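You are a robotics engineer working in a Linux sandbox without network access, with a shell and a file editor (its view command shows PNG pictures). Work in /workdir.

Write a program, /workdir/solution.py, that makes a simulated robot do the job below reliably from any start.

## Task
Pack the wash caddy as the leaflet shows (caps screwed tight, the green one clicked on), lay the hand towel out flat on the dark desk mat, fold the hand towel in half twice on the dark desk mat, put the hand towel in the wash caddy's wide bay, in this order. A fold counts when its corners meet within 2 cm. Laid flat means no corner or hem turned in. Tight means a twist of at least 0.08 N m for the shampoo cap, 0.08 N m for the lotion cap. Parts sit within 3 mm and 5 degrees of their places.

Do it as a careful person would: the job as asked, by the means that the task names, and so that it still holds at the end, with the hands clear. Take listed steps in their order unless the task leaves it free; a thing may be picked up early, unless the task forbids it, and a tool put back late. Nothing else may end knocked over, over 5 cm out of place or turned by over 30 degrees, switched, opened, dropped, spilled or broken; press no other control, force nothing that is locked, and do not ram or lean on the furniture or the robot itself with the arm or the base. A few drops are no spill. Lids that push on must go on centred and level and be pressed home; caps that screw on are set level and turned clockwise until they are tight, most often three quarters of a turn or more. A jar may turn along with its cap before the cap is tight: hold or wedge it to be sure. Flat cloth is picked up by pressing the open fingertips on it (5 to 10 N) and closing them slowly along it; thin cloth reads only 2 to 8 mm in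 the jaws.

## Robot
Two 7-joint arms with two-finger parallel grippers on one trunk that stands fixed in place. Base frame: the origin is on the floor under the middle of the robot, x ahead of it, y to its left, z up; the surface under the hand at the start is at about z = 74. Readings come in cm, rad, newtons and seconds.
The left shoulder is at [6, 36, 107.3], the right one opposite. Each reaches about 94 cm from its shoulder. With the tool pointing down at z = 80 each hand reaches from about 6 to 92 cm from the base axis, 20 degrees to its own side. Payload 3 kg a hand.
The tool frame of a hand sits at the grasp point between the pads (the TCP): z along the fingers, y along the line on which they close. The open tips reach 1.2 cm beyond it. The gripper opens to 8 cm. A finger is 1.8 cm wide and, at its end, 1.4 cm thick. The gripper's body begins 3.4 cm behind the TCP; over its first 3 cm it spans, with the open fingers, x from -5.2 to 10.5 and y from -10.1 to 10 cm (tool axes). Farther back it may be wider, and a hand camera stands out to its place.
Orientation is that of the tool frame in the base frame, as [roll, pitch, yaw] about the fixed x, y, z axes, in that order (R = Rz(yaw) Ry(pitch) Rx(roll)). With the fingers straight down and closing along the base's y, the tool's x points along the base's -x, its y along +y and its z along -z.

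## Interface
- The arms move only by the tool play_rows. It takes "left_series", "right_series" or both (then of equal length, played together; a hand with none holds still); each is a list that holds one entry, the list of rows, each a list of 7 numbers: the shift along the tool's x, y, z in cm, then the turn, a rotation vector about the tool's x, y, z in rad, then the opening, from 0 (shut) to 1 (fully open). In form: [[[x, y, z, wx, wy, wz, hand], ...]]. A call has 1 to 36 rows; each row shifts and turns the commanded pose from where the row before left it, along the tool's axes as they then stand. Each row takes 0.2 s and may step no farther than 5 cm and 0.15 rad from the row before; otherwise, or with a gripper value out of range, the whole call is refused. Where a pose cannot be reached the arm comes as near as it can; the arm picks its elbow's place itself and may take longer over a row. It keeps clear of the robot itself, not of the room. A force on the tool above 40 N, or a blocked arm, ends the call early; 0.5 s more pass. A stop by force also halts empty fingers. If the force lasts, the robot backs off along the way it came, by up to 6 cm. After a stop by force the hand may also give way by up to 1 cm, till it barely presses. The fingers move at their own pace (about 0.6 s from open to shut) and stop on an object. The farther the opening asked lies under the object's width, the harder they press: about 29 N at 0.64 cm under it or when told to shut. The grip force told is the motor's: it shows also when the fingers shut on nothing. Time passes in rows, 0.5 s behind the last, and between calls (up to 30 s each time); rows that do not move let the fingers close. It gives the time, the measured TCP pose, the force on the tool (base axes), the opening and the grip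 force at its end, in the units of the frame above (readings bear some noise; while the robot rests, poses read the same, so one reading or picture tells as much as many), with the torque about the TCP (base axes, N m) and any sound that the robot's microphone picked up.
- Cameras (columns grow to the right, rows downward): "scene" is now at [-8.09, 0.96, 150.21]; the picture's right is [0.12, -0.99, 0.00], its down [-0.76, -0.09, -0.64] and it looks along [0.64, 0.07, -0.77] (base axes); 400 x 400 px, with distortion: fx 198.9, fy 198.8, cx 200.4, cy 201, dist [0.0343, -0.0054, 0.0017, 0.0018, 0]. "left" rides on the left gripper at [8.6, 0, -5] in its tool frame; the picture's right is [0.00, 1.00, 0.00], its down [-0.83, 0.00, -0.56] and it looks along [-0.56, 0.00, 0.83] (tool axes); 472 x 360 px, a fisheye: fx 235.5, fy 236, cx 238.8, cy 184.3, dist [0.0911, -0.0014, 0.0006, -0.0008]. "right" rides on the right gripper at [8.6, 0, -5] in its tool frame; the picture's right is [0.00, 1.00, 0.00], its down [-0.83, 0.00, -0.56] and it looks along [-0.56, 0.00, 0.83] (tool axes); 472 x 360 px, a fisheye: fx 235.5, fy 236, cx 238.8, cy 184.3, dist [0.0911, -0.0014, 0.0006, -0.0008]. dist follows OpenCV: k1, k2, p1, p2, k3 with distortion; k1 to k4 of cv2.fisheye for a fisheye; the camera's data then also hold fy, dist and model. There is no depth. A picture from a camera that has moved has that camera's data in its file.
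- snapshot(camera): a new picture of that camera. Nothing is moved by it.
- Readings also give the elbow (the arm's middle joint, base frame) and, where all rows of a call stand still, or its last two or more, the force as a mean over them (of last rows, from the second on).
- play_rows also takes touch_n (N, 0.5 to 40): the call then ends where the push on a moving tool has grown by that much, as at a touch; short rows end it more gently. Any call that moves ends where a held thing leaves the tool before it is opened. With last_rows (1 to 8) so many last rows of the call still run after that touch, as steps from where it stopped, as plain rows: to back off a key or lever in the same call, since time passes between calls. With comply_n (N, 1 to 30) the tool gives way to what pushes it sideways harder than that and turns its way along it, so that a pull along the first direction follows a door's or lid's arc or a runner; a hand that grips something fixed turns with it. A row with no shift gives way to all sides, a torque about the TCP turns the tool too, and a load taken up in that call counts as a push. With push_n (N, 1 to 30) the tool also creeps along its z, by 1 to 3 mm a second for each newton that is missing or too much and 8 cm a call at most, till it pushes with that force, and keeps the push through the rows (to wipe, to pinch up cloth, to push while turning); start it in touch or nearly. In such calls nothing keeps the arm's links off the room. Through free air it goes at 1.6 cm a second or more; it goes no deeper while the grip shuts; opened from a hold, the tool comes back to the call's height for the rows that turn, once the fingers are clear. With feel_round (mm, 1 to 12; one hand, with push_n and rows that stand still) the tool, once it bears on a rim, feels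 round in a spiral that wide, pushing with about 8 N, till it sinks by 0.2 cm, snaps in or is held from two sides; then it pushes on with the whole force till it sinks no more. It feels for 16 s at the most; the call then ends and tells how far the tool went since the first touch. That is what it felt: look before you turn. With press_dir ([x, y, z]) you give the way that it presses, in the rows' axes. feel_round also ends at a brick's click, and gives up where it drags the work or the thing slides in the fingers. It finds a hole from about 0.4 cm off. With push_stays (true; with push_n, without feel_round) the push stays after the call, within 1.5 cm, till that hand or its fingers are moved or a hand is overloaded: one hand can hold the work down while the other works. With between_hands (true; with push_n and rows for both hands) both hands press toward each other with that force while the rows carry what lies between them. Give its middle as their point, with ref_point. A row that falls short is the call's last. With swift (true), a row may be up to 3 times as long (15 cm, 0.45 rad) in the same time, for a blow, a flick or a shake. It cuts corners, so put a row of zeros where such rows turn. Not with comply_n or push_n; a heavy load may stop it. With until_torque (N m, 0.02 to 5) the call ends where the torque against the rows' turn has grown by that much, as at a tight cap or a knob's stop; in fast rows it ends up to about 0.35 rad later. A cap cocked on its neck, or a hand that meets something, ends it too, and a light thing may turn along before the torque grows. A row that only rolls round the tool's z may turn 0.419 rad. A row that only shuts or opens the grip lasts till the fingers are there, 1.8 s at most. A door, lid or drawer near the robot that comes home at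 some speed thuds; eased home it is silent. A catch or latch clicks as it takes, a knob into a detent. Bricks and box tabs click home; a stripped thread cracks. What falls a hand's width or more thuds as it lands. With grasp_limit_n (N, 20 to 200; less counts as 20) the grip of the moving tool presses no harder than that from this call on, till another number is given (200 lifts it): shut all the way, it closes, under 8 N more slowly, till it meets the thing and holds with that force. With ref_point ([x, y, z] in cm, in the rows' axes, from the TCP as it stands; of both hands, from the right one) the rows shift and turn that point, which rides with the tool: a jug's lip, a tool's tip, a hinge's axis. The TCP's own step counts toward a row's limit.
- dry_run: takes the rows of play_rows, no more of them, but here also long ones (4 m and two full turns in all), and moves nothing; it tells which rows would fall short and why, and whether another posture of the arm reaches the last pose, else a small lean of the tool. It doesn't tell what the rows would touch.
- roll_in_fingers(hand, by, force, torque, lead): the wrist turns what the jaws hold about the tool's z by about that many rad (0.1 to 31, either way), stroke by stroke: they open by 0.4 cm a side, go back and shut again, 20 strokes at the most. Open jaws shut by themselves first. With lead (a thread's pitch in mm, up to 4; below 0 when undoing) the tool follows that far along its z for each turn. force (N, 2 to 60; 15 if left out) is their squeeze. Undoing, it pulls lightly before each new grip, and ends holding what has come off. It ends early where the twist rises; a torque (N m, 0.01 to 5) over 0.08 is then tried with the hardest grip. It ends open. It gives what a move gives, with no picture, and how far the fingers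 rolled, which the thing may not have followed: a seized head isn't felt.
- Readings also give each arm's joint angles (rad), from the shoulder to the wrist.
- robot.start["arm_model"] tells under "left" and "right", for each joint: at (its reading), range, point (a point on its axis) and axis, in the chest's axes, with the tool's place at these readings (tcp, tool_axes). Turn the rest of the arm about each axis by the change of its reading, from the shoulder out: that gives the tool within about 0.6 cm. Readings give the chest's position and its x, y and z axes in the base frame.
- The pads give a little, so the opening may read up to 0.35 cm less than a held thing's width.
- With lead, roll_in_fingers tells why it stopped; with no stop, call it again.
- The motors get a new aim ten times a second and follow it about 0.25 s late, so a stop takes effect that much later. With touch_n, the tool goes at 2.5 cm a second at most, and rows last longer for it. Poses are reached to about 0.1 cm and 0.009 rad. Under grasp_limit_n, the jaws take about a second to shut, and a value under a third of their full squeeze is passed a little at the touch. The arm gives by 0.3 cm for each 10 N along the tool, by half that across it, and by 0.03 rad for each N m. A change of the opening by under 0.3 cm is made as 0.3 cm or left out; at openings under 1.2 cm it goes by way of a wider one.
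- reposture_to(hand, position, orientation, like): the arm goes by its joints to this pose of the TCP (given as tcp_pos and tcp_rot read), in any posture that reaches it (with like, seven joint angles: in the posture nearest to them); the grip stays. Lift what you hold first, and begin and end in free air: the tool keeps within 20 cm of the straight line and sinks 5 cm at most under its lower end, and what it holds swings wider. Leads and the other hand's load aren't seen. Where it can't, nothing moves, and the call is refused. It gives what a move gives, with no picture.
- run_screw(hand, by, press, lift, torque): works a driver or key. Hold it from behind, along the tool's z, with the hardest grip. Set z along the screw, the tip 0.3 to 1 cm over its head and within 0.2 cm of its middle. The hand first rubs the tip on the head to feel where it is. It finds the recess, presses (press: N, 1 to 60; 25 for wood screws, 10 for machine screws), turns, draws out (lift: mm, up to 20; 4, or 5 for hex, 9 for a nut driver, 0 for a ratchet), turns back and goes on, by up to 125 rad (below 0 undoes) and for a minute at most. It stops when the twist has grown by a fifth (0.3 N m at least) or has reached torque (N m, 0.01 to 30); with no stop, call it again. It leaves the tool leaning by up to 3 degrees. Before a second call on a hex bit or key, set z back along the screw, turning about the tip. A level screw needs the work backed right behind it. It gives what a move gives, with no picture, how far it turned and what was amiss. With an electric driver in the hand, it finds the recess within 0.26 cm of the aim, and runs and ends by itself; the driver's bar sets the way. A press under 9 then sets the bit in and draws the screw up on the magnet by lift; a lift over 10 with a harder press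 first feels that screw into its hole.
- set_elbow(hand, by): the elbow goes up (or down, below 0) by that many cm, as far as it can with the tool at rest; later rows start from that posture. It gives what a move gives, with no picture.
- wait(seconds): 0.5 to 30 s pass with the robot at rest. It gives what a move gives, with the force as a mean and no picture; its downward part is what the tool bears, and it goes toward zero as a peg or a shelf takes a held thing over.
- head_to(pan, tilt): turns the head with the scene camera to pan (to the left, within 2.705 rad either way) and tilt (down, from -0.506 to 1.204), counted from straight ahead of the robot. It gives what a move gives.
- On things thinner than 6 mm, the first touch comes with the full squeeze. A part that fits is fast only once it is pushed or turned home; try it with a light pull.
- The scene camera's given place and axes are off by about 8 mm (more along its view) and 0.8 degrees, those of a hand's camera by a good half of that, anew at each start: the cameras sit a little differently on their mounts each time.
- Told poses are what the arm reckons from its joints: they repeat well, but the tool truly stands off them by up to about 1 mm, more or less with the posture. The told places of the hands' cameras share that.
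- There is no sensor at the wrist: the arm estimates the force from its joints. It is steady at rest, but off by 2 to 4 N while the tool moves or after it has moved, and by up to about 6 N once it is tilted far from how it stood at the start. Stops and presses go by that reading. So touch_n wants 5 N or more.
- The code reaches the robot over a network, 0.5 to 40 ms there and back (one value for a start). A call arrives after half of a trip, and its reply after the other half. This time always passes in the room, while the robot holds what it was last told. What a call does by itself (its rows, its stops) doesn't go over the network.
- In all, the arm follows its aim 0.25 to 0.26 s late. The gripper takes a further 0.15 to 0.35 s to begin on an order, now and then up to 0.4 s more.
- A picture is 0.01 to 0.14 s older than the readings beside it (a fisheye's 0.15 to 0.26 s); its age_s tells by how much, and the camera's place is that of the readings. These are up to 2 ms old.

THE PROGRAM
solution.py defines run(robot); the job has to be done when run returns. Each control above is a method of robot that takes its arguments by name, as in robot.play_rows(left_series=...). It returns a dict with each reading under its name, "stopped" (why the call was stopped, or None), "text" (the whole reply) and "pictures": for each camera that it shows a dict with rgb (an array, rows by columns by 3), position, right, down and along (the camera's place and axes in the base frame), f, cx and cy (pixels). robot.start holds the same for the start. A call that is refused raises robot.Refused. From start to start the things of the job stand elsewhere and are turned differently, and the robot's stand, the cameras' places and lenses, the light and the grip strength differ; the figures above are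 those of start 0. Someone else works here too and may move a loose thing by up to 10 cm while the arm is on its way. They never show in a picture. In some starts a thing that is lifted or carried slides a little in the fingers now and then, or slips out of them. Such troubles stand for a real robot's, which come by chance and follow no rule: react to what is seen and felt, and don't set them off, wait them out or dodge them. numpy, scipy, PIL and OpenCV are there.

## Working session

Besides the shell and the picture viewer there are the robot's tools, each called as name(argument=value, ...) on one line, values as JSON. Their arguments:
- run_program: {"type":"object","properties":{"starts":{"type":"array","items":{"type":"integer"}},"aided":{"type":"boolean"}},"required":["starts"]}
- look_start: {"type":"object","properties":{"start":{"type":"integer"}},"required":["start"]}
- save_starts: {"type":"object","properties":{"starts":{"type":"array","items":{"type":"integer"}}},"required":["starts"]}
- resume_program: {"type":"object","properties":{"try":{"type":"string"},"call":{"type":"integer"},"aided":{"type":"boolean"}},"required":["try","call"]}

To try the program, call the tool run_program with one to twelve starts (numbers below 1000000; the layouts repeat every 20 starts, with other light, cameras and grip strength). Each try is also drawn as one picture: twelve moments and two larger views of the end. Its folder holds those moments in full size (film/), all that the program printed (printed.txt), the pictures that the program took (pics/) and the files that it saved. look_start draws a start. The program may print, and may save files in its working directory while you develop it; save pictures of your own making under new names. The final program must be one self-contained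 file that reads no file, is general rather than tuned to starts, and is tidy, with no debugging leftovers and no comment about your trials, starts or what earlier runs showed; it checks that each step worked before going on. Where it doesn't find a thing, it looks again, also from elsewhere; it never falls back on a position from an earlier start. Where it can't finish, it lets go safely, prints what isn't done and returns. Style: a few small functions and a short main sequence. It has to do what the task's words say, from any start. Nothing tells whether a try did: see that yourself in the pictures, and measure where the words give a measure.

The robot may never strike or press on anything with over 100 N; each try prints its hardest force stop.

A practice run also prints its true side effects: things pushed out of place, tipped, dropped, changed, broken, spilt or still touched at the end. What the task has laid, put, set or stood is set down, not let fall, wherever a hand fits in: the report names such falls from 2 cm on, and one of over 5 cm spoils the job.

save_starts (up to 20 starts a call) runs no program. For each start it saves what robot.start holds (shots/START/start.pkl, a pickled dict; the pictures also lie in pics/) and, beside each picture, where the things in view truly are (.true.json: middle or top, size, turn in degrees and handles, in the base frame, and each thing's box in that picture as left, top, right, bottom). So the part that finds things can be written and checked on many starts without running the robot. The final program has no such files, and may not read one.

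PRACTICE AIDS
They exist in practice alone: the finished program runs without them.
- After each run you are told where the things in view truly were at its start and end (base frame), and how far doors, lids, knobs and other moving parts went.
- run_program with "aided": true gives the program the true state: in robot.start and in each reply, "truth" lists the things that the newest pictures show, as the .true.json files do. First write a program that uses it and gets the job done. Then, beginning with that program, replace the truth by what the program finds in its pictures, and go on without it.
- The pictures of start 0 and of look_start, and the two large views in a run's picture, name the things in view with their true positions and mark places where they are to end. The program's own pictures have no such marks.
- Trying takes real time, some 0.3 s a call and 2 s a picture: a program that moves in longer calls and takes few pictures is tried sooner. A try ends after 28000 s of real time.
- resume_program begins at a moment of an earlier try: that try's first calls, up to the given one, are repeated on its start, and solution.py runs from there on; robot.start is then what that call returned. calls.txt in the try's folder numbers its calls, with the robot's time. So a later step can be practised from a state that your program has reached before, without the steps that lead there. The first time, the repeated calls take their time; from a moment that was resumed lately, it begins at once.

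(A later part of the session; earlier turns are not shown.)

```bash
cd /workdir; cat dev/toweldo.py
```

```text
# ---------------------------------------------------------------- handling the towel

CLOTH_GRIP = TABLE + TIP + 0.13  # the TCP's height with the fingertips just off the mat
INSET = 1.6  # a hem is gripped this far from its corner
HEM_GRIPS = {1: (5.0, 3.5, 0.085, 0.13), 2: (6.0, 4.3, 0.13, 0.2), 4: (7.0, 5.3, 0.2, 0.32)}  # layers: opening, bite, leans

TRIES = {"hem": 3, "diagonal": 1, "tip": 3, "middle": 1}  # how often in a row a way of spreading is worth trying

Desk = namedtuple("Desk", "near left caddy")  # the mat's near and left edges, and the middle of the caddy's left rim
Grip = namedtuple("Grip", "hand start end opening")  # the poses before and after the fingers close


def is_clear(desk, p):
    """Whether the hand's body keeps off the caddy and off what stands behind that."""
    body = p[:3] + np.array([(10.5, 3, -3.4), (10.5, -3, -3.4), (3.2, 10, -3.4), (3.2, -10, -3.4), (-3.2, 10, -3.4),
                             (-3.2, -10, -3.4), (-5.2, 0, -3.4), (0, 5, 1), (0, -5, 1)]) @ tool_axes(p).T
    x, y = (body[:, :2] - desk.caddy).T
    return not np.any(((y < 0.8) & (body[:, 2] < CADDY_RIM + 0.8)) | ((y < 9) & (x > 17)))


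def first_grip(desk, hand, yaw, opening, start, end):
    """The grip that closes across yaw, turned round or pitched as far as reach and room need; or None."""
    arm = start[:2] - hand.shoulder[:2]
    best = P['aside'] * np.sign(toward(yaw) @ left_of(arm)) * (norm(arm) < 50)  # close in, an upright hand would straighten the wrist
    for pitch, half_turns in product(sorted(np.arange(-0.35, 0.36, 0.05), key=lambda a: abs(a - best)), (0, -1, 1)):
        poses = [p + pose((0, 0), 0, yaw + np.pi * half_turns, pitch * toward(yaw)) for p in (start, end)]
        if all(hand.reaches(p) and is_clear(desk, p) for p in poses):
            return Grip(hand, *poses, opening)


def tip_grip(desk, hand, tip):
    """Pinches up a ridge that runs out into the tip."""
    p = pose(tip.point + tip.inward * (2.6 if tip.square else 2.2), CLOTH_GRIP)
    return first_grip(desk, hand, heading(tip.inward), 4.0, p, p)


def hem_grip(desk, hand, point, outward, yaw, layers=1):
    """One finger holds the cloth down while the other, on the mat, scoops the hem up against it."""
    opening, bite, lean, last_lean = P.get(f'g{layers}', HEM_GRIPS[layers])
    return first_grip(desk, hand, yaw, opening, pose(point + outward * (opening / 2 - bite), CLOTH_GRIP, 0, lean * outward),
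                      pose(point - outward * bite, CLOTH_GRIP, 0, last_lean * outward))


def park(hand, desk):
    """Takes the hand out of the other's way: the right one beyond the caddy, the left one to the mat's end."""
    here = hand.pose
    x = max(desk.caddy[0] - 3, 42)
    y = desk.left - 10 if hand.name == "left" else desk.caddy[1] - 34
    if norm(here[:2] - (x, y)) > 12 or here[2] < TABLE + 20:
        hand.go(hand.eased(shifted(here, z=5)), hand.eased(pose((x, here[1]), TABLE + 24, here[3])), hand.eased(pose((x, y), TABLE + 26)))


def approach(grip, desk):
    hand, goal = grip.hand, grip.start
    over = pose((min(goal[0], max(desk.caddy[0], 45)), goal[1]), TABLE + 20, goal[3])
    hand.go(hand.eased(over), hand.eased(shifted(goal, z=9)), hand.eased(shifted(goal, z=5)), opening=grip.opening)


def close_on_cloth(hand, start, end, opening):
    """Presses the open fingertips on the cloth and closes them slowly along it."""
    lowest = shifted(start, z=0.9 * norm(start[4:]) * np.all(start == end) - 0.5 * np.any(start != end))
    astride = hand.touch(lowest, 5) < lowest[2] + 0.12 and np.all(start == end)  # both fingers are beside a narrow tip
    push = {} if astride else {"push_n": 7, "press_dir": (-tool_axes(start)[2]).tolist()}
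    hand.go(rest=2, **push)
    start, end = hand.pose, hand.pose + end - start
    for _ in range(3):
        shares = np.minimum(np.arange(1.1 - hand.gap / opening, 1.35, 0.1), 1)
        try:
            return hand.go(*(start + share * (end - start) for share in shares), opening=opening * (1 - shares), **push)
        except Trouble as trouble:
            log('SNAG', trouble)
    raise Trouble("the fingertips catch on the mat")


def pinch(desk, grips):
    for grip in grips:
        approach(grip, desk)
    for grip in grips:
        close_on_cloth(*grip)
    hands = [grip.hand for grip in grips]
    hands[0].rig.go({hand: [hand.eased(shifted(hand.pose, z=1.5))] for hand in hands}, step=0.75, rest=1)
    log('PINCH', [hand.gap for hand in hands])
    if not all(hand.holds for hand in hands):
        raise Trouble("the pinch got no cloth")


def let_go(rig, opening=5.0, leave=(0.0, 0.0)):
    """Sets down what the hands hold of the towel, opens them and lifts them off."""
    hands = [hand for hand in (rig.left, rig.right) if hand.opening == 0]
    for hand in hands:
        if hand.holds and hand.pose[2] > TABLE + 6:
            hand.touch(hand.eased(pose(hand.pose, TABLE + 5, hand.pose[3])), 10)
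        elif hand.pose[2] < CLOTH_GRIP + 0.3:
            hand.go(shifted(hand.pose, z=1))
    if hands:
        rig.go({hand: [hand.pose] for hand in hands}, opening=opening, rest=2)
        rig.go({hand: [hand.eased(shifted(hand.pose, leave, 5))] for hand in hands}, step=2.0)


def carry(rig, ways, **options):
    rig.go({hand: [hand.eased(p) for p in way] for hand, way in ways.items()}, **options)
    if not all(hand.holds for hand in ways):
        raise Trouble("the towel slipped out of the fingers")


def find_desk(rig, kit):
    """Finds the mat's edges from several sides, which also tells the errors of the left hand's camera."""
    hand = rig.left
    middle = find_with_head(rig, towel_middle)
    views = [hand.look(hand.eased(pose(middle + [0, 9], TABLE + 32, 0.0, (0.38, 0.0))), opening=8)]
    corner = rough_mat_corner(views[0], middle)
    for x, y, yaw in ((22, -14, 1.3), (20, -16, -0.1), (18, -22, -1.5), (15, -17, -2.7)):
        views.append(hand.look(hand.eased(pose(corner + [x, y], TABLE + 17, yaw, 0.2 * toward(yaw)))))
    return Desk(*fit_mat(views, corner), placed([0, 24.25, 0], kit["caddy"])[:2])


def see_towel(rig, desk, height=TABLE + 0.3):
    """The towel from above, with the hands clear of it."""
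    hand = rig.left
    park(rig.right, desk)
    low, high = np.array([desk.near - 4, desk.caddy[1] - 8]), np.array([desk.near + 50, desk.left + 4])
    middle = np.array([desk.near + 25, desk.left - 28])
    view = hand.look(*route(hand, pose(middle, TABLE + 32, 0.0, (0.38, 0.0)), 0)[1:], opening=8)
    hand.unwind()
    rig.right.unwind()
    towel = Towel(view, low, high, height)
    spy_towel(rig, view, towel, desk)
    return towel


def work_corner(rig, desk):
    """Where the flat towel's near right corner is to lie, so that both hands can get at its hems."""
    beside = desk.caddy[1] + 13
    for shift in np.arange(0, 12, 0.5):
        corner = np.array([desk.near + 3.5 + shift, beside + min(shift, 3.5)])
        if norm(corner + [0, LONG - INSET] - rig.left.shoulder[:2]) > 31:
            return corner
    return corner


def hang_and_drag(rig, desk, grip, tip):
    """Lifts the towel by one tip and draws it out into a strip."""
    hand = grip.hand
    first, last = np.array([desk.near + 34, desk.left - 9]), np.array([desk.near + 10, desk.caddy[1] + 14])
    pinch(desk, [grip])
    yaw = grip.end[3] + wrap(heading(first - last) - heading(tip.inward))
    yaw = min(yaw + np.array([-2, 0, 2]) * np.pi, key=lambda a: abs(a - np.mean(hand.yaws(last))))
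    way = [pose(first + share * (last - first), TABLE + z, yaw) for share, z in ((0, 53), (0, 48), (0.57, 22), (0.87, 8), (1, 2))]
    carry(rig, {hand: [shifted(hand.pose, z=14), *way]})
    let_go(rig, 4.0)


def stretch_and_lay(rig, desk, grips, span, depth, corner):
    """Lifts the towel by two corners, pulls it taut to about span and draws it out depth cm away from the robot.

    corner is where its trailing side is to lie, on the line of the right hand.
    """
    pinch(desk, grips)
    right, left = rig.right, rig.left
    across = left.pose[:2] - right.pose[:2]
    yaws = {hand: hand.pose[3] + wrap(np.pi / 2 - heading(across)) for hand in (right, left)}
    centre = corner[1] + span / 2

    def both(width, *stations):
        return {hand: [pose((corner[0] + x, centre + side * width / 2), TABLE + z, yaws[hand]) for x, z in stations]
                for hand, side in ((right, -1), (left, 1))}

    top = (-2.5, depth + 3.5)
    carry(rig, {hand: [shifted(hand.pose, z=10)] for hand in (right, left)})
    carry(rig, both(min(norm(across), span) - 2, top), rest=2)
    carry(rig, both(span + 2.5, top), step=0.5, touch_n=6)
    width = norm(left.pose[:3] - right.pose[:3]) - P['slack']
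    log('TAUT', width + 1)
    carry(rig, both(width, (-2.5, depth - 0.5), (0.38 * depth, 0.68 * depth), (0.8 * depth, 7), (depth, 2.3)), step=3)
    let_go(rig)


def long_hems(towel):
    """The pairs of tips, right one first, between which a long hem lies in the open."""
    for pair in combinations(towel.tips, 2):
        a, b = sorted(pair, key=lambda tip: tip.point[1])
        if 35 < norm(a.point - b.point) < LONG + 3 and (a.square or b.square) and towel.edge_between(a.point, b.point) > 0.75:
            yield a, b


def hem_grips(rig, desk, towel, a, b):
    """The grips of the right and the left hand at the ends of a hem."""
    along = unit(b.point - a.point)
    outward = left_of(along) * np.sign(left_of(along) @ (a.point - towel.middle))
    return [hem_grip(desk, hand, tip.point + INSET * way, outward, heading(way)) if tip.square else tip_grip(desk, hand, tip)
            for hand, tip, way in ((rig.right, a, along), (rig.left, b, -along))]


def spreading_moves(rig, desk, towel):
    """The moves that the towel allows as it lies, the most promising first, as (name, move)."""
    corner = work_corner(rig, desk)
    if towel.spread > 0.56:
        for a, b in sorted(long_hems(towel), key=lambda hem: (hem[0].point[0] + hem[1].point[0]) - 100 * (hem[0].square and hem[1].square)):
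            grips = hem_grips(rig, desk, towel, a, b)
            if all(grips):
                yield "hem", partial(stretch_and_lay, rig, desk, grips, LONG - 2 * INSET, SHORT - 2, corner + [0, INSET])
    for pair in sorted(combinations(towel.tips, 2), key=lambda pair: -norm(pair[0].point - pair[1].point)):
        a, b = sorted(pair, key=lambda tip: tip.point[1])
        grips = [tip_grip(desk, rig.right, a), tip_grip(desk, rig.left, b)]
        if norm(a.point - b.point) > LONG + 2 and b.point[1] - a.point[1] > 25 and all(grips):
            yield "diagonal", partial(stretch_and_lay, rig, desk, grips, 45.0, 21.0, np.array([max(desk.near + 5, 36), desk.caddy[1] + 12.5]))
    for tip in sorted(towel.tips, key=lambda tip: -norm(tip.point - towel.middle) - 4 * tip.square):
        grip = tip_grip(desk, rig.left, tip)
        if grip:
            yield "tip", partial(hang_and_drag, rig, desk, grip, tip)
    middle = Tip(towel.middle, toward(1.0), np.pi, False)
    if grip := tip_grip(desk, rig.left, middle):
        yield "middle", partial(hang_and_drag, rig, desk, grip, middle)


def quad(towel):
    """The four corners: near right, far right, far left, near left."""
    box = cv2.boxPoints(cv2.minAreaRect(np.float32(towel.outline)))
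    box = box[np.argsort([heading(p - towel.middle) for p in box])]
    tips = np.array([tip.point for tip in towel.tips]).reshape(-1, 2)
    return np.array([tips[norm(tips - p).argmin()] if np.any(norm(tips - p) < 3) else p for p in box])


def is_flat(towel):
    corners = quad(towel)
    sides = norm(np.roll(corners, -1, axis=0) - corners)
    log('FLAT?', sides, towel.spread, [t.square for t in towel.tips], towel.creases(0.7))
    return (len(towel.tips) == 4 and all(tip.square for tip in towel.tips) and towel.spread > 0.96
            and np.all(np.abs(sides - [SHORT, LONG, SHORT, LONG]) < 1.2) and towel.creases(0.7) < 3)


def fold_grips(rig, desk, towel):
    """The grips for the first fold, if the towel lies flat and where the hands can fold it."""
    if not is_flat(towel):
        return None
    corners = quad(towel)
    a, b = (Tip(point, None, np.pi / 2, True) for point in corners[[0, 3]])
    grips = hem_grips(rig, desk, towel, a, b)
    return all(grips) and norm(corners[[0, 3]] - work_corner(rig, desk) - [(0, 0), (0, LONG)]).max() < 7 and grips


def spread_out(rig, desk):
    """Lays the towel out flat; gives it as it then lies."""
    past = []
    for _ in range(8):
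        towel = see_towel(rig, desk)
        if fold_grips(rig, desk, towel):
            return towel
        moves = list(spreading_moves(rig, desk, towel))
        if not moves:
            raise Trouble("the towel is out of reach")
        name, move = next((entry for entry in moves if past[-TRIES[entry[0]]:] != [entry[0]] * TRIES[entry[0]]), moves[-1])
        log('MOVE', name, [m[0] for m in moves])
        try:
            move()
            past.append(name)
        except Trouble as trouble:
            print(trouble); log('TROUBLE', trouble)
            let_go(rig)
    raise Trouble("the towel does not come flat")


def fold_lengthwise(rig, desk, towel):
    """Both hands lay the near hem on the far one."""
    corners = quad(towel)
    grips = fold_grips(rig, desk, towel)
    pinch(desk, grips)
    spy_cloth('G1', rig.right, rig.left)
    along = unit(corners[2] - corners[1])
    away, span = -left_of(along), norm(rig.left.pose[:2] - rig.right.pose[:2]) + P['spread']
    ways = {}
    for grip, side in zip(grips, (-1, 1)):
        first, last = grip.hand.pose[:2], corners[1:3].mean(axis=0) + (side * span / 2 - P['shift1']) * along - P['short1'] * away
        ways[grip.hand] = [pose(first + share * (last - first), TABLE + z, grip.end[3], (grip.end[4:] @ along) * along)
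                           for share, z in ((0.3, 9.5), (0.55, 10.5), (0.8, 7.5), (1, P['z1']))]
    carry(rig, ways, step=1.5, rest=2)
    spy_cloth('REL1', rig.right, rig.left)
    rig.go({hand: [hand.pose] for hand in ways}, opening=P['open1'], rest=2)
    rig.go({hand: [hand.eased(pose(way[-1][:2] + x * away, TABLE + z, way[-1][3], way[-1][4:])) for x, z in P['sweep1']] for hand, way in ways.items()}, step=1.2)


def fold_crosswise(rig, desk, corners):
    """The left hand lays the left end on the right one."""
    start, goal = (corners[far] + P['in2'] * unit(corners[near] - corners[far]) for far, near in ((2, 3), (1, 0)))
    way = unit(goal - start)
    grip = hem_grip(desk, rig.left, start, -way, heading(left_of(way)), 2)
    if not grip:
        raise Trouble("the towel's end is out of reach")
    pinch(desk, [grip])
    spy_cloth('G2', rig.left)
    first, last = rig.left.pose[:2], goal - P['short2'] * way - P['lat2'] * left_of(way)
    carry(rig, {rig.left: [pose(first + share * (last - first), TABLE + z, grip.end[3], lean * way) for share, z, lean in
                           ((0.35, 13.5, 0.6), (0.6, 14.5, 1.0), (0.87, 10.5, 1.0), (1, P['z2'], P['lean2']))]}, step=1.5, rest=2)
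    spy_cloth('REL2', rig.left)
    let_go(rig, 7.0, 2 * way)


def is_folded(towel, size):
    log('FOLDED?', towel.size(), towel.spread, towel.creases(2.2))
    return np.all(np.abs(towel.size() - size) < 2.5) and towel.creases(2.2) < 12


def put_in_bay(rig, desk, kit, towel):
    """The left hand lifts the packet by its closed end and draws it out in the bay."""
    hand, corners = rig.left, quad(towel)
    start, other = corners[2:].mean(axis=0), corners[:2].mean(axis=0)
    way = unit(other - start)
    grip = hem_grip(desk, hand, start, -way, heading(left_of(way)), 4)
    if not grip:
        raise Trouble("the packet is out of reach")
    pinch(desk, [grip])
    spy_cloth('G3', hand)
    bay, along = placed([*BAY, 0], kit["caddy"])[:2], toward(kit["caddy"][3])
    yaw = grip.end[3] + wrap(heading(-along) - heading(way))
    here = hand.pose
    carry(rig, {hand: [pose(here[:2] + s * way, TABLE + z, here[3]) for s, z in ((1, 8), (5, 14.5), (10, 19), (12, 28))]}, step=2)
    carry(rig, {hand: [pose(bay + P['from3'] * along, TABLE + 28, yaw)]}, step=2.5, rest=2)
    spy_cloth('H3', hand)
    carry(rig, {hand: [pose(bay + s * along, TABLE + z, yaw, lean * along) for s, z, lean in
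                       ((P['from3'], 21, 0), (P['from3'] + 1.5, 18, 0.1), (-4.5, 16, 0.2), (0.8, 11.8, 0.3), (4.4, 7, 0.3), (6.3, P['z3'], P['lean3']))]}, step=1.3, rest=2)
    spy_cloth('REL3', hand)
    let_go(rig, P['open3'])


def stow_towel(rig, kit):
    desk = find_desk(rig, kit)
    log('DESK', desk, rig.left.mount.round(3).tolist())
    towel = spread_out(rig, desk)
    fold_lengthwise(rig, desk, towel)
    corners = quad(towel)
    towel = see_towel(rig, desk, TABLE + 0.7)
    is_folded(towel, (SHORT / 2, LONG))
    fold_crosswise(rig, desk, corners)
    towel = see_towel(rig, desk, TABLE + 1.2)
    is_folded(towel, (SHORT / 2, LONG / 2))
    put_in_bay(rig, desk, kit, towel)
    bay = placed([*BAY, 0], kit["caddy"])[:2]
    view = rig.left.look(*route(rig.left, pose(bay, TABLE + 22, -1.2, 0.3 * toward(-1.2)), 0), opening=8)
    spy_towel(rig, view, Towel(view, bay - 18, bay + 18, TABLE + 2), desk)
```

```bash
cd /workdir; cat dev/towelsee.py
```

```text
# ---------------------------------------------------------------- finding the mat and the towel

LONG, SHORT = 41.7, 27.5  # the towel's sides
CELL = 0.2  # the spacing of a view from above

Tip = namedtuple("Tip", "point inward angle square")  # square: a clean corner of the cloth


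def towel_middle(view):
    places = grid((60, 10), 60, 1.0)
    cloth = share_seen([view], [view.mask("orange")], places, [TABLE + 2])
    lit = np.nan_to_num(view.at(view.hsv[..., 2], level(places, TABLE + 2)))
    score, middle = peak(gaussian_filter(cloth * lit, 5), places)
    return middle if score > 0.2 * np.median(view.hsv[..., 2]) else None


def rough_mat_corner(view, middle):
    """The mat's near left corner: where it first turns bright on the way out from the towel."""
    steps, across = np.arange(0, 55, 0.25), np.arange(-14, 14, 1.0)
    corner = []
    for way in np.array([(-1, 0), (0, 1)]):
        points = level(middle + steps[:, None, None] * way + across[:, None] * left_of(way), TABLE)
        light = np.median(np.nan_to_num(view.at(view.rgb[..., 2], points)), axis=1)
        rise = light[6:] - light[:-6]
        if rise.max() < 0.3 * np.median(light[:60]):
            raise Trouble("cannot see the edge of the mat")
        corner.append(middle + steps[3 + np.argmax(rise)] * way)
    return np.array([corner[0][0], corner[1][1]])


def fit_mat(views, corner):
    """Fits the mat's near and left edges, and the camera's errors with them; gives their corner."""
    edge = np.array([(0, -y, 0) for y in range(2, 60)] + [(x, 0, 0) for x in range(2, 38)], float)
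    outward = np.where(edge[:, :1] > 0, (0, 1, 0), (-1, 0, 0))
    start = values = np.r_[views[0].mount, corner, TABLE, 0]

    def misfit(values):
        return np.concatenate([np.sum((view.project(placed(points, values[8:]), values[:8]) - edges) * normals, axis=1)
                               for view, points, normals, edges in marks])

    for width in (20, 12, 6, 3):
        marks = []
        for view in views:
            here, out, along = (view.project(placed(edge + 0.1 * way, values[8:])) for way in (0, outward, np.cross(outward, (0, 0, 1))))
            normals = left_of(unit(along - here))
            normals *= np.sign(np.sum(normals * (out - here), axis=1))[:, None]
            edges, found = colour_edges(view, "dark", here, normals, width)
            marks.append((view, edge[found], normals[found], edges[found]))
        values = robust_fit(misfit, values, start, np.r_[MOUNT_SLACK, 2, 2, 0, 0.05], width / 6)
        views[0].mount[:] = values[:8]
    return values[8:10]


class Towel:
    """The towel as a view from above shows it within a box of the table: outline, tips and dark lines."""

    def __init__(self, view, low, high, height=TABLE + 0.3):
        places = grid((low + high) / 2, np.max(high - low) / 2, CELL)
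        self.origin = places[0, 0]
        orange, hue, light = (np.nan_to_num(view.at(image, level(places, height)))
                              for image in (view.contrast("orange"), view.mask("orange"), view.rgb[..., 0]))
        inside = (hue > 0.5) & np.all((places > low) & (places < high), axis=-1)
        if inside.sum() * CELL ** 2 < 60:
            raise Trouble("cannot see the towel")
        cloth = np.uint8(inside & (orange > 0.4 * np.median(orange[inside])))
        contour = max(cv2.findContours(cloth, cv2.RETR_EXTERNAL, cv2.CHAIN_APPROX_NONE)[0], key=cv2.contourArea)
        cloth = cv2.fillPoly(np.zeros_like(cloth), [contour], 1)
        self.depth = cv2.distanceTransform(cloth, cv2.DIST_L2, 5) * CELL - cv2.distanceTransform(1 - cloth, cv2.DIST_L2, 5) * CELL
        self.spread = cloth.sum() * CELL ** 2 / (LONG * SHORT)
        self.middle = places[cloth > 0].mean(axis=0)
        light = gaussian_filter(light, 0.8)
        self.lines = (1 - light / np.maximum(cv2.morphologyEx(light, cv2.MORPH_CLOSE, np.ones((9, 9))), 1)) * (self.depth > 0.7)
        self.outline = self.even(self.origin + gaussian_filter(contour[:, 0, ::-1] * CELL, (1, 0), mode="wrap"))
        self.tips = list(self.find_tips())

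    @staticmethod
    def even(ring):
        """The ring, anticlockwise and in steps of one cell."""
        ring = ring if cv2.contourArea(np.float32(ring), oriented=True) > 0 else ring[::-1]
        run = np.r_[0, np.cumsum(norm(np.diff(ring, axis=0)))]
        return np.transpose([np.interp(np.arange(0, run[-1], CELL), run, axis) for axis in ring.T])

    def find_tips(self, reach=20):
        ring = self.outline
        back, ahead = unit(np.roll(ring, reach, axis=0) - ring), unit(np.roll(ring, -reach, axis=0) - ring)
        angles = (heading(back.T) - heading(ahead.T)) % (2 * np.pi)
        for i in np.flatnonzero((angles == minimum_filter1d(angles, 2 * reach, mode="wrap")) & (angles < 2.3)):
            (a, b), (c, d) = (ring.take(i + side * np.array([9, 30]), axis=0, mode="wrap") for side in (-1, 1))
            square = abs(unit(b - a) @ unit(d - c)) < 0.3
            apex = a + (b - a) * (left_of(d - c) @ (c - a)) / (left_of(d - c) @ (b - a)) if square else ring[i]
            square = square and norm(apex - ring[i]) < 0.9
            yield Tip(apex if square else ring[i], unit(back[i] + ahead[i]), angles[i], square)

    def at(self, image, points):
        return np.nan_to_num(sample(image, (points - self.origin)[..., ::-1] / CELL), nan=-1)

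    def edge_between(self, a, b):
        """The share of the way from a to b along which an edge of the cloth shows, outlined or as a dark line."""
        points = np.linspace(a, b, 80)[6:-6, None] + np.arange(-1.4, 1.5, CELL)[:, None] * left_of(unit(b - a))
        line = uniform_filter(self.at(self.lines, points), (5, 1)).max(axis=1) > 0.035
        depth = self.at(self.depth, points)
        return np.mean(line | ((depth.min(axis=1) < 0) & (depth.max(axis=1) > 0)))

    def creases(self, margin):
        """The area of the dark lines farther than margin from the outline."""
        return np.sum((self.lines > 0.06) & (self.depth > margin)) * CELL ** 2

    def size(self):
        return np.sort(cv2.minAreaRect(np.float32(self.outline))[1])
```

```bash
cd /workdir; cat dev/kitdo.py dev/kitsee.py
```

```text
# ---------------------------------------------------------------- packing the kit

PACKING_ORDER = [("bottle", "pink"), ("bottle", "green"), ("bottle", "blue"), ("cap", "pink"), ("cap", "blue"), ("cap", "green")]
OVER_KIT = TABLE + 13.5  # what passes at this height clears the tallest bottle
SURVEY_POSES = [(-4, -2, 23, 1.6), (-2, 0, 24, 0.0), (3, 3, 23, -1.3), (-5, 7, 18, -0.3), (-5, -7, 18, 0.3),
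                (6, -3, 19, 1.7), (0, 0, 31, 0.8), (0, 0, 31, -0.7), (0, 0, 27, 2.2)]  # x, y, z, yaw about the kit


def find_with_head(rig, find):
    """What find makes of the scene camera's picture; it turns the head until there is something."""
    for pan in (None, 0.0, -0.5, 0.5):
        if pan is not None:
            rig.call("head_to", pan=pan, tilt=0.9)
        found = find(View(rig.picture("scene")))
        if found is not None:
            return found
    raise Trouble("the head camera finds nothing")


def route(hand, goal, height):
    """The way to the goal: up to height, across and down."""
    height = max(height, goal[2])
    here = hand.pose
    return [hand.eased(shifted(here, z=max(height - here[2], 0))), hand.eased(shifted(goal, z=height - goal[2])), hand.eased(goal)]


def survey(hand, kit=None):
    """Finds the kit anew from several sides, and from further ones while a thing is missing.

    The first survey, with no kit yet, takes more views and also finds the camera's errors.
    """
    middle = kit["caddy"][:2] + [0, -8] if kit else find_with_head(hand.rig, kit_middle)
    views = []
    for x, y, z, yaw in SURVEY_POSES:
        views.append(hand.look(*route(hand, pose(middle + [x, y], TABLE + z, yaw, 0.25 * toward(yaw)), 0), opening=8))
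        if len(views) < (3 if kit else 6):
            continue
        found = search_kit(views, middle)
        found = found and fit_kit(views, found, calibrate=not kit)
        missing = [thing for thing in ["caddy", *PACKING_ORDER] if thing not in found or support(views, found, [thing]) < 0.35]
        log('SURVEY', [round(support(views, found, [thing]), 2) for thing in found])
        if not missing:
            return found
    raise Trouble(f"cannot find {missing} standing upright")


def recheck(view, kit, things):
    """Refines the things' places from a close view; they must not have moved."""
    fitted = fit_kit([view], kit)
    log('AIM', things, support([view], fitted, things), [(fitted[thing][:2] - kit[thing][:2]).round(2).tolist() for thing in things])
    if support([view], fitted, things) < 0.15:
        raise Trouble(f"{things[-1]} has moved")
    for thing in things:
        if norm(fitted[thing][:2] - kit[thing][:2]) < 0.3:
            kit[thing] = (kit[thing] + fitted[thing]) / 2


def hold(thing, place):
    """The pose in which the hand holds the thing when that stands at the place."""
    kind, colour = thing
    if kind == "bottle":
        yaw = wrap(place[3], np.pi / 2)
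        return pose(place, place[2] + BOTTLE_HEIGHT[colour] - 3.0, yaw, 0.25 * toward(yaw))
    if colour == "green":
        return pose(place, place[2] + 2.4, 0.0, (0.25, 0.0))
    return pose(place, place[2] + 1.7, np.pi / 2 if place[2] < CADDY_RIM else 0.0)


def fetch(hand, kit, thing):
    """Grips the thing and lifts it a little; gives the pose of the grip."""
    width, clearance = (3.6, 7.0) if thing[0] == "bottle" else (2.9, 6.0)
    hover = shifted(hold(thing, kit[thing]), z=clearance)
    recheck(hand.look(*route(hand, hover, OVER_KIT + TIP), opening=width + 2.6), kit, [thing])
    grasp = hold(thing, kit[thing])
    hand.go(hand.eased(shifted(grasp, z=clearance - 2)))
    if hand.touch(grasp, 8) > grasp[2] + 0.5:
        raise Trouble(f"something is in the way of {thing}")
    hand.grip(0)
    if abs(hand.gap - width) > 0.35:
        raise Trouble(f"the grip missed {thing}")
    hand.go(shifted(grasp, z=1.5), step=1.0)
    return grasp


def ease_in(hand, goal, below):
    """Lowers what the hand holds toward the goal and coaxes it past a rim; tells whether the hand came below that height."""
    return hand.touch(goal) < below or hand.press(10, 6) < below or hand.press(8, 5, feel_round=3) < below


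def insert_bottle(hand, kit, thing):
    seat = hold(thing, np.r_[socket(kit, thing[1]), kit["caddy"][3]])
    hand.go(*route(hand, shifted(seat, z=5.5), OVER_KIT + seat[2] - CADDY_FLOOR))
    spy(hand, 'over socket', thing, seat)
    if not ease_in(hand, shifted(seat, z=-0.8), seat[2] + 2.5):
        raise Trouble(f"{thing} does not go into its socket")
    if hand.pose[2] > seat[2] + 0.3:
        hand.press(10, 8)


def slide_in_fingers(view, hand, thing, height):
    """How far a cap that was gripped this high above its rim has since slid down."""
    def seen(slide):
        return support([view], {thing: np.r_[hand.pose[:2], hand.pose[2] - height - slide, 0]}, [thing], 5)

    slides = np.arange(-0.3, 1.3, 0.05)
    scores = np.array([seen(slide) for slide in slides])
    log('SLIDE', np.median(slides[scores >= scores.max() - 0.03]), scores.round(1))
    return np.median(slides[scores >= scores.max() - 0.03])


def put_cap_on(hand, kit, thing):
    """Sets the cap level on its bottle's neck."""
    colour = thing[1]
    rim, neck = CADDY_FLOOR + CAP_HOME[colour], BOTTLE_HEIGHT[colour] - CAP_HOME[colour]
    home = hold(thing, np.r_[kit["bottle", colour][:2], rim, 0])
    view = hand.look(*route(hand, shifted(home, z=neck + 3.5), OVER_KIT + home[2] - rim))
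    recheck(view, kit, ["caddy", ("bottle", colour)])
    home[:3] = *kit["bottle", colour][:2], home[2] + slide_in_fingers(view, hand, thing, home[2] - rim)
    for offset in ((0, 0), (0.2, 0), (-0.2, 0)):
        hand.go(shifted(home, offset, neck + 0.7), step=2.0)
        spy(hand, 'over neck', thing, home)
        if ease_in(hand, shifted(home, offset, -1.0), home[2] + 1.1):
            break
    if not -0.7 < hand.pose[2] - home[2] < 1.1:
        raise Trouble(f"{thing} does not sit on its neck")


def screw_tight(hand):
    for _ in range(3):
        reply = hand.rig.call("roll_in_fingers", hand=hand.name, by=16, force=20, torque=0.15, lead=3)
        if "rose to the torque" in reply["text"]:
            return
        if "nothing" in reply["text"]:
            break
    raise Trouble("the cap did not come tight")


def is_home(kit, thing):
    kind, colour = thing
    if kind == "bottle":
        return norm(kit[thing][:2] - socket(kit, colour)[:2]) < 0.6
    return CADDY_RIM < kit[thing][2] < CADDY_FLOOR + CAP_HOME[colour] + 0.3


def pack_part(hand, kit, thing):
    grasp = fetch(hand, kit, thing)
    try:
        (insert_bottle if thing[0] == "bottle" else put_cap_on)(hand, kit, thing)
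    except Trouble:
        if hand.holds and hand.gap > 2.5:
            hand.go(*route(hand, shifted(grasp, z=3), OVER_KIT + grasp[2] - TABLE))
            hand.touch(shifted(grasp, z=-0.5))
        raise
    if thing == ("cap", "green"):
        hand.press(25, 12)
    elif thing[0] == "cap":
        screw_tight(hand)


def pack_caddy(rig):
    hand = rig.right
    kit = survey(hand)
    for _ in range(10):
        spy_kit(hand, kit)
        thing = next((thing for thing in PACKING_ORDER if not is_home(kit, thing)), None)
        if thing is None:
            return kit
        try:
            pack_part(hand, kit, thing)
        except Trouble as trouble:
            print(trouble); log('TROUBLE', trouble)
        hand.grip(5.5)
        hand.go(hand.eased(shifted(hand.pose, z=max(OVER_KIT + 3 - hand.pose[2], 0))), step=3)
        kit = survey(hand, kit)
    raise Trouble(f"{thing} could not be packed")
# ---------------------------------------------------------------- finding the kit
# A kit maps "caddy", ("bottle", colour) and ("cap", colour) to [x, y, z of the foot, yaw].
# The caddy's place is that of its middle socket.

SOCKETS = {"pink": 8.2, "green": -8.2, "blue": 0.0}  # along the caddy, as the leaflet shows them
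BAY = (0.0, 14.35)
CADDY_FLOOR, CADDY_RIM, TRAY_FLOOR = TABLE + 0.6, TABLE + 4.7, TABLE + 0.4
BOTTLE_HEIGHT = {"pink": 10.0, "green": 11.6, "blue": 10.0}
CAP_HEIGHT = {"pink": 2.0, "green": 3.6, "blue": 2.0}
CAP_HOME = {"pink": 8.4, "green": 8.5, "blue": 8.4}  # a closed cap's rim above the bottle's foot

Solid = namedtuple("Solid", "thing colour points clean")  # clean: the heights at which its outline is fitted
Marks = namedtuple("Marks", "view thing points normals edges sought")


def prism(*rings):
    """The vertices of a square prism with rounded edges, from (half width, radius, height) rings."""
    angles = np.linspace(0, np.pi / 2, 6) + np.arange(4)[:, None] * np.pi / 2
    signs = np.sign(toward(angles.mean(axis=1))).T[:, None]
    return np.vstack([level(((half - r) * signs + r * toward(angles.T).T).reshape(-1, 2), z) for half, r, z in rings])


def kit_solids():
    for colour, along in SOCKETS.items():
        yield Solid("caddy", colour, prism((2.3, 0.01, 0), (2.3, 0.01, 4.1)) + [along, 0, 0], (2.8, 9))
        yield Solid(("bottle", colour), colour, prism((1.78, 0.5, 0), (1.78, 0.5, 8.32), (1.3, 0.05, 8.65)), (4.5, 9))
        yield Solid(("bottle", colour), colour, prism((1.1, 1.1, 8.7), (1.1, 1.1, BOTTLE_HEIGHT[colour])), (0, 0))
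        yield Solid(("cap", colour), colour, prism((1.45, 1.45, 0), (1.45, 1.45, CAP_HEIGHT[colour])), (0.3, 9))


SOLIDS = list(kit_solids())


def placed(points, place):
    return np.asarray(points) @ turn([0, 0, place[3]]).T + place[:3]


def socket(kit, colour):
    return placed([SOCKETS[colour], 0, 0], kit["caddy"])


def outline(view, solid, kit):
    """The solid's own vertices that make its outline in the view, and that outline in pixels."""
    points = placed(solid.points, kit[solid.thing])
    rays = view.rays(points)
    hull = cv2.convexHull(np.float32(rays[:, :2] / np.maximum(rays[:, 2:], 0.1)), returnPoints=False)[:, 0]
    return solid.points[hull], np.float32(view.project(points[hull]))


def share_seen(views, masks, places, heights):
    """For each place, the share of the views whose mask is set there at these heights."""
    values = np.array([view.at(mask, level(places, z)) for view, mask in zip(views, masks) for z in heights])
    return np.nansum(values, axis=0) / np.maximum(np.isfinite(values).sum(axis=0), 0.7 * len(values))


def kit_middle(view):
    """Where the three colours lie closest together on the table."""
    places = grid((65, 0), 70, 1.0)
    near = [gaussian_filter(share_seen([view], [view.mask(c)], places, [TABLE + 4]), 7) for c in SOCKETS]
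    score, middle = peak(np.min(near, axis=0), places)
    return middle if score > 0.02 else None


def search_kit(views, middle, spacing=0.3):
    """The rough places of those things that the views agree on."""
    places = grid(middle, 27, spacing)
    masks = {colour: [view.mask(colour) for view in views] for colour in SOCKETS}

    def fill(colour, heights, width):
        return uniform_filter(share_seen(views, masks[colour], places, heights), int(width / spacing) | 1)

    rims = {colour: fill(colour, [CADDY_RIM - 0.3], 4.8) for colour in SOCKETS}
    rows = [(sum(np.sqrt(np.roll(np.maximum(rims[c], 0), np.rint(-along * toward(yaw) / spacing).astype(int), (0, 1)))
                 for c, along in SOCKETS.items()), yaw) for yaw in np.arange(-1.0, 1.01, 0.05)]
    scores, yaw = max(rows, key=lambda entry: entry[0].max())
    score, xy = peak(scores, places)
    kit = {"caddy": np.array([*xy, CADDY_FLOOR, yaw])} if score > 1.5 else {}
    for colour in SOCKETS:
        score, xy = peak(fill(colour, TABLE + np.array([6.0, 7.5, 8.8]), 3.3), places)
        if score < 0.5:
            continue
        packed = "caddy" in kit and norm(xy - socket(kit, colour)[:2]) < 1.5
        kit["bottle", colour] = np.array([*xy, CADDY_FLOOR if packed else TRAY_FLOOR, yaw])
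        capped = share_seen(views, masks[colour], grid(xy, 0.4, 0.2), [CADDY_FLOOR + BOTTLE_HEIGHT[colour]]).mean()
        for (view, mask), solid in product(zip(views, masks[colour]), SOLIDS):
            if solid.colour == colour and solid.thing in kit:
                cv2.fillConvexPoly(mask, np.int32(outline(view, solid, kit)[1]), 0)
        loose, spot = peak(fill(colour, TRAY_FLOOR + CAP_HEIGHT[colour] * np.array([0.4, 0.9]), 2.1), places)
        if max(capped, loose) > 0.45:
            kit["cap", colour] = np.r_[spot, TRAY_FLOOR, 0] if loose > capped else np.r_[xy, CADDY_FLOOR + CAP_HOME[colour], 0]
    return kit


def outline_marks(view, kit, width):
    """For each solid: points of its free outline, their normals in the picture and the edge pixels found there."""
    solids = [solid for solid in SOLIDS if solid.thing in kit]
    shapes = [outline(view, solid, kit) for solid in solids]
    depths = [norm(view.rays(placed(solid.points.mean(axis=0), kit[solid.thing]))) for solid in solids]
    for solid, (vertices, pixels), depth in zip(solids, shapes, depths):
        run = np.r_[0, np.cumsum(norm(np.roll(pixels, -1, axis=0) - pixels))]
        stations = np.linspace(0, run[-1], 60, endpoint=False) + [[0], [0.3]]
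        own = np.stack([np.interp(stations, run, np.r_[axis, axis[0]]) for axis in vertices.T], axis=-1)
        here, next_to = view.project(placed(own, kit[solid.thing]))
        normals = left_of(unit(next_to - here))
        normals *= np.sign(np.sum(normals * (here - pixels.mean(axis=0)), axis=1))[:, None]
        edges, found = colour_edges(view, solid.colour, here, normals, width)
        free = (own[0, :, 2] > solid.clean[0]) & (own[0, :, 2] < solid.clean[1])
        for other, (_, cover), other_depth in zip(solids, shapes, depths):
            if other is not solid and (other_depth < depth or other.colour == solid.colour):
                free &= np.array([cv2.pointPolygonTest(cover, point, True) < -2 for point in here.tolist()])
        yield Marks(view, solid.thing, own[0][free & found], normals[free & found], edges[free & found], free.sum())


def fit_kit(views, kit, calibrate=False):
    """Moves the things (and the camera on its mount) until their outlines lie on the colour edges."""
    start = np.r_[views[0].mount, np.ravel(list(kit.values()))]
    heights = [0.01 if thing == "caddy" else 0.03 if place[2] < CADDY_RIM else 1.0 for thing, place in kit.items()]
    slack = np.r_[MOUNT_SLACK * calibrate, np.ravel([(1.0, 1.0, z, 0.3) for z in heights])]

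    def misfit(values):
        places = dict(zip(kit, values[8:].reshape(-1, 4)))
        return np.concatenate([np.sum((m.view.project(placed(m.points, places[m.thing]), values[:8]) - m.edges) * m.normals, axis=1)
                               for m in marks])

    values = start
    for width in (8, 6, 4, 3, 2.5):
        marks = [mark for view in views for mark in outline_marks(view, kit, width)]
        values = robust_fit(misfit, values, start, slack, width / 5)
        kit = dict(zip(kit, values[8:].reshape(-1, 4)))
        views[0].mount[:] = values[:8]
    return kit


def support(views, kit, things, width=1.5):
    """The share of the things' free outline along which the views show a colour edge."""
    marks = [m for view in views for m in outline_marks(view, kit, width) if m.thing in things]
    return sum(len(m.points) for m in marks) / max(sum(m.sought for m in marks), 10)
```

```bash
cd /workdir; cat st.py ph.py tm.py pm.py lg.sh ev.sh build.py; ls runs; ls runs/018_start18; python3 st.py 018
```

```text
# stage errors from the logs of a run: st.py RUN
import sys,glob,re,numpy as np,ast
np.set_printoptions(precision=1,suppress=True,linewidth=200)
def f(v): return '('+','.join(f'{x:.1f}' for x in v)+')'
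for d in sorted(glob.glob(f'/workdir/runs/{sys.argv[1]}_start*'),key=lambda d:int(d.split('start')[1])):
    try: L=open(d+'/log.txt').read().split('\n')
    except: continue
    stage=0; out=[]; moves=[]; flat=None; base=None
    for l in L:
        if l.startswith('MOVE'): moves.append(l.split()[1][0]); stage=0
        if l.startswith(('TROUBLE','GIVE')): moves.append('['+l[8:48]+']')
        if l.startswith('REL'): stage=int(l[3])
        if l.startswith('TOP'):
            m=re.search(r'(\[\[[-\d., \[\]]*\]\]) ([\d.]+)$',l)
            if not m: continue
            C=np.array(ast.literal_eval(m.group(1)))
            if stage==0: flat=C; continue
            c=flat[:,:2]-flat[:,:2].mean(0); o=np.argsort(np.arctan2(c[:,1],c[:,0])) # near right, far right, far left, near left
            F=flat[o][:,:2]; C=C[o]; al=(F[2]-F[1])/np.linalg.norm(F[2]-F[1]); aw=np.array([al[1],-al[0]]); R=np.array([aw,al])
            if stage==1:
                out.append('flat'+f(np.linalg.norm(np.roll(F,-1,0)-F,axis=1))+f' sk{(F[0]+F[3]-F[1]-F[2])@al/2:.1f} F1 R'+f(np.r_[R@(C[0]-C[1])[:2],C[0,2]-74])+' L'+f(np.r_[R@(C[3]-C[2])[:2],C[3,2]-74]))
            else:
                if stage==3:
                    R=np.array([[0,-1],[1,0]])*(1 if C[1,0]<float(re.search(r'caddy=array\(\[ *([\d.]+)',' '.join(L)).group(1)) else -1)
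                mx=max(np.linalg.norm(a[:2]-b[:2]) for a in C for b in C); m3=max(np.linalg.norm(a-b) for a in C for b in C)
                out.append(f'F{stage} '+''.join(n+f(R@(C[i]-C[1])[:2]) for n,i in (('C',0),('B',3),('A',2)))+f' z{C[:,2].max()-C[:,2].min():.1f} M{mx:.1f}')
    print(d.split('_')[-1][5:],''.join(moves),' | '.join(out))
# corner positions relative to the hand at each phase: ph.py RUN
import sys,glob,re,numpy as np,ast
def f(v): return '('+','.join(f'{x:.1f}' for x in v)+')'
for d in sorted(glob.glob(f'/workdir/runs/{sys.argv[1]}_start*'),key=lambda d:int(d.split('start')[1])):
    L=open(d+'/log.txt').read().split('\n'); out={}; flat=None; o=None
    for l in L:
        if l.startswith('PINCH'): gap=l[6:]
        if l.startswith('TOP'):
            m=re.search(r'(\[\[[-\d., \[\]]*\]\]) ([\d.]+)$',l)
            if m: last=np.array(ast.literal_eval(m.group(1)))
            if o is not None and tag.startswith('REL'):
                out[k]+=' ->'+show(last)
        if re.match(r'(G|REL|H)\d',l):
            tag,rest=l.split(' ',1); a,b=rest.split(']] [['); H=np.array(ast.literal_eval(a+']]')); C=np.array(ast.literal_eval('[['+b)); k=tag[-1]
            if tag=='G1':
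                flat=last; c=flat[:,:2]-flat[:,:2].mean(0); o=np.argsort(np.arctan2(c[:,1],c[:,0])); F=flat[o][:,:2]; al=(F[2]-F[1])/np.linalg.norm(F[2]-F[1])
            def show(C,H=H,k=k):
                C=C[o]
                if k=='1':
                    R=np.array([[al[1],-al[0],0],[*al,0],[0,0,1]]); return f(R@(C[0]-H[0][:3]))+f(R@(C[3]-H[1][:3]))
                y=H[0][3]; R=np.array([[np.cos(y),np.sin(y),0],[-np.sin(y),np.cos(y),0],[0,0,1]])
                return ''.join(f(R@(C[i]-H[0][:3])) for i in ((3,2) if k=='2' else (1,0,3,2)))
            out[k]=out.get(k,gap+' pre'+show(last))+' '+tag+show(C)
    for k in sys.argv[2]:
        if k in out: print(d.split('_')[-1][5:],out[k])
import glob,cv2,sys,numpy as np
# tm.py RUN [starts]: one row of overlays per start
run=sys.argv[1]; ds=[f'/workdir/runs/{run}_start{s}' for s in sys.argv[2:]] or sorted(glob.glob(f'/workdir/runs/{run}_start*'),key=lambda d:int(d.split('start')[1]))
rows=[[cv2.resize(cv2.imread(f)[30:240],None,fx=.62,fy=.62,interpolation=cv2.INTER_AREA) for f in sorted(glob.glob(d+'/top*.png'))[1:10]] for d in ds]
n=max(map(len,rows)); h,w=rows[0][0].shape[:2]; out=np.zeros((h*len(rows),w*n,3),np.uint8)
for i,r in enumerate(rows):
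    for j,im in enumerate(r): out[i*h:(i+1)*h,j*w:(j+1)*w]=im
    cv2.putText(out,ds[i].split('start')[1],(2,i*h+14),0,.5,(0,255,255),1)
cv2.imwrite('/workdir/v/a.png',out)
import glob,cv2,sys
from mont import mont
cols=int(sys.argv[1]); sc=float(sys.argv[2]); fs=[f for a in sys.argv[3:] for f in sorted(glob.glob(a if a.endswith('png') else f'/workdir/runs/{a}*/pics/*.png'))]
ims=[cv2.rotate(cv2.imread(f),cv2.ROTATE_180) if 'scene' not in f else cv2.imread(f) for f in fs]
mont(ims,cols,'/workdir/v/a.png',sc,[f.split('/')[-3][:3]+f.split('/')[-3][9:]+' '+f.split('/')[-1][:5] for f in fs])
#!/bin/bash
# compact log view
sed -E "s/ q\[[^]]*\]//g; s/'centre': //; s/'//g; s/ r=[0-9]+//; s/stops so far: [0-9]+, the hardest at [0-9]+ N//; s/stopped in row ([0-9]+) \((left|right) hand\): the force on the tool changed.*/TOUCH@\1/; s/stopped in row ([0-9]+) \((left|right) hand\): the force on the tool passed.*/OVERLOAD@\1/; s/own_corners: //; s/  +/ /g; s/, /,/g" "$@"
#!/bin/bash
# ev.sh mod1 mod2 ... < script : runs script with the dev modules (and off.py) loaded
cd /workdir; (for m in "$@" off; do cat dev/$m.py; echo; done; cat) > /tmp/ev.py; python3 /tmp/ev.py
import sys, pickle
L=[pickle.load(open(f'/workdir/shots/{i}/start.pkl','rb'))['left_tcp_pos'] for i in range(20)]
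open('/workdir/solution.py','w').write('\n\n'.join(open(f'/workdir/dev/{n}.py').read().replace('LAYOUTS',str(L)).strip('\n')+'\n' for n in sys.argv[1:]))
002_start0
003_start0
003_start8
004_start0
004_start1
004_start10
004_start11
004_start12
004_start17
004_start18
004_start3
004_start4
004_start6
004_start8
004_start9
005_start4
006_start4
007_start4
008_start4
009_start4
010_start4
011_start4
012_start4
013_start1
013_start6
014_start20
014_start21
014_start23
014_start26
014_start29
014_start33
014_start39
014_start47
015_start21
015_start23
015_start26
015_start29
015_start33
015_start47
016_start0
016_start19
016_start6
017_start0
017_start1
017_start13
017_start18
017_start19
017_start2
017_start3
017_start4
017_start6
017_start7
017_start8
017_start9
018_start0
018_start1
018_start13
018_start18
018_start19
018_start2
018_start3
018_start4
018_start6
018_start7
018_start8
018_start9
calls.txt
film
film.png
log.txt
pics
printed.txt
solution.py
top01.png
top02.png
top03.png
top04.png
top05.png
top06.png
top07.png
top08.png
top09.png
0 tdtdtdtd[the towel does not come flat] 
1 tdh flat(27.7,40.9,26.2,41.7) sk-0.5 F1 R(0.0,-1.3,1.6) L(-0.3,-0.8,0.9) | F2 C(0.1,-1.3)B(-2.8,-0.4)A(-2.4,0.6) z1.9 M3.1 | F3 C(0.9,-1.1)B(-2.2,-0.1)A(-0.6,1.6) z2.4 M3.3
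2 tdh flat(27.3,40.9,25.9,41.4) sk-0.2 F1 R(-0.4,-1.0,1.8) L(0.1,-1.2,1.0) | F2 C(-0.3,-0.9)B(-1.1,0.4)A(-0.9,1.6) z2.6 M2.6 | F3 C(1.6,-2.4)B(-0.2,-1.7)A(0.4,0.1) z2.6 M2.9
3 tdh flat(27.4,40.5,27.4,41.7) sk-0.6 F1 R(-1.0,-0.7,1.8) L(0.2,-0.5,1.3) | F2 C(-0.8,-0.8)B(6.6,0.6)A(6.8,1.3) z0.9 M7.8 | F3 C(0.6,0.4)B(4.5,0.0)A(5.2,1.6) z0.4 M5.4
4 tdh flat(27.5,41.2,26.3,41.7) sk-0.5 F1 R(-0.5,-0.8,1.7) L(0.5,-1.3,0.7) | F2 C(-0.3,-0.8)B(0.7,-0.5)A(0.9,0.5) z2.1 M1.8 | F3 C(-0.5,-0.2)B(0.4,0.7)A(1.6,2.5) z2.0 M3.4
6 tdh[a pose was out of reach] flat(27.6,40.6,27.1,41.7) sk-0.5 F1 R(0.2,-0.6,1.7) L(0.9,-0.9,1.0)
7 tdh flat(27.7,41.3,27.0,41.7) sk-0.4 F1 R(0.0,-0.7,1.7) L(0.9,-1.6,0.9) | F2 C(0.1,-0.8)B(0.2,0.2)A(-0.5,0.9) z2.8 M1.8 | F3 C(1.2,-0.7)B(0.5,0.5)A(0.8,1.7) z2.6 M2.4
8 tdh[reposture_to was refused: it found no wa] 
9 tdtdh flat(27.7,41.4,26.9,41.6) sk-0.3 F1 R(-0.7,-0.4,1.9) L(-1.2,-1.6,1.1) | F2 C(-0.6,-0.5)B(-2.4,1.4)A(-0.9,1.7) z1.8 M2.8 | F3 C(5.4,-9.3)B(3.4,-6.7)A(5.6,-5.6) z3.6 M10.8
13 tttdtdtd[the towel does not come flat] 
18 t[the pinch got no cloth]tdhh flat(27.7,41.0,26.9,41.7) sk0.4 F1 R(-0.3,-1.0,1.2) L(0.4,-1.2,1.9) | F2 C(-0.4,-1.1)B(-0.5,1.1)A(-1.0,0.9) z1.8 M2.2 | F3 C(0.7,0.3)B(0.4,1.4)A(0.3,1.4) z2.6 M1.5
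19 tdh flat(27.8,40.4,26.1,41.6) sk-0.5 F1 R(-1.0,-0.6,1.9) L(-1.9,-1.0,0.9) | F2 C(-0.7,-0.6)B(-2.4,0.5)A(-0.5,0.9) z1.9 M2.5 | F3 C(-0.6,-1.2)B(-0.2,1.1)A(2.7,3.1) z1.2 M5.4
```

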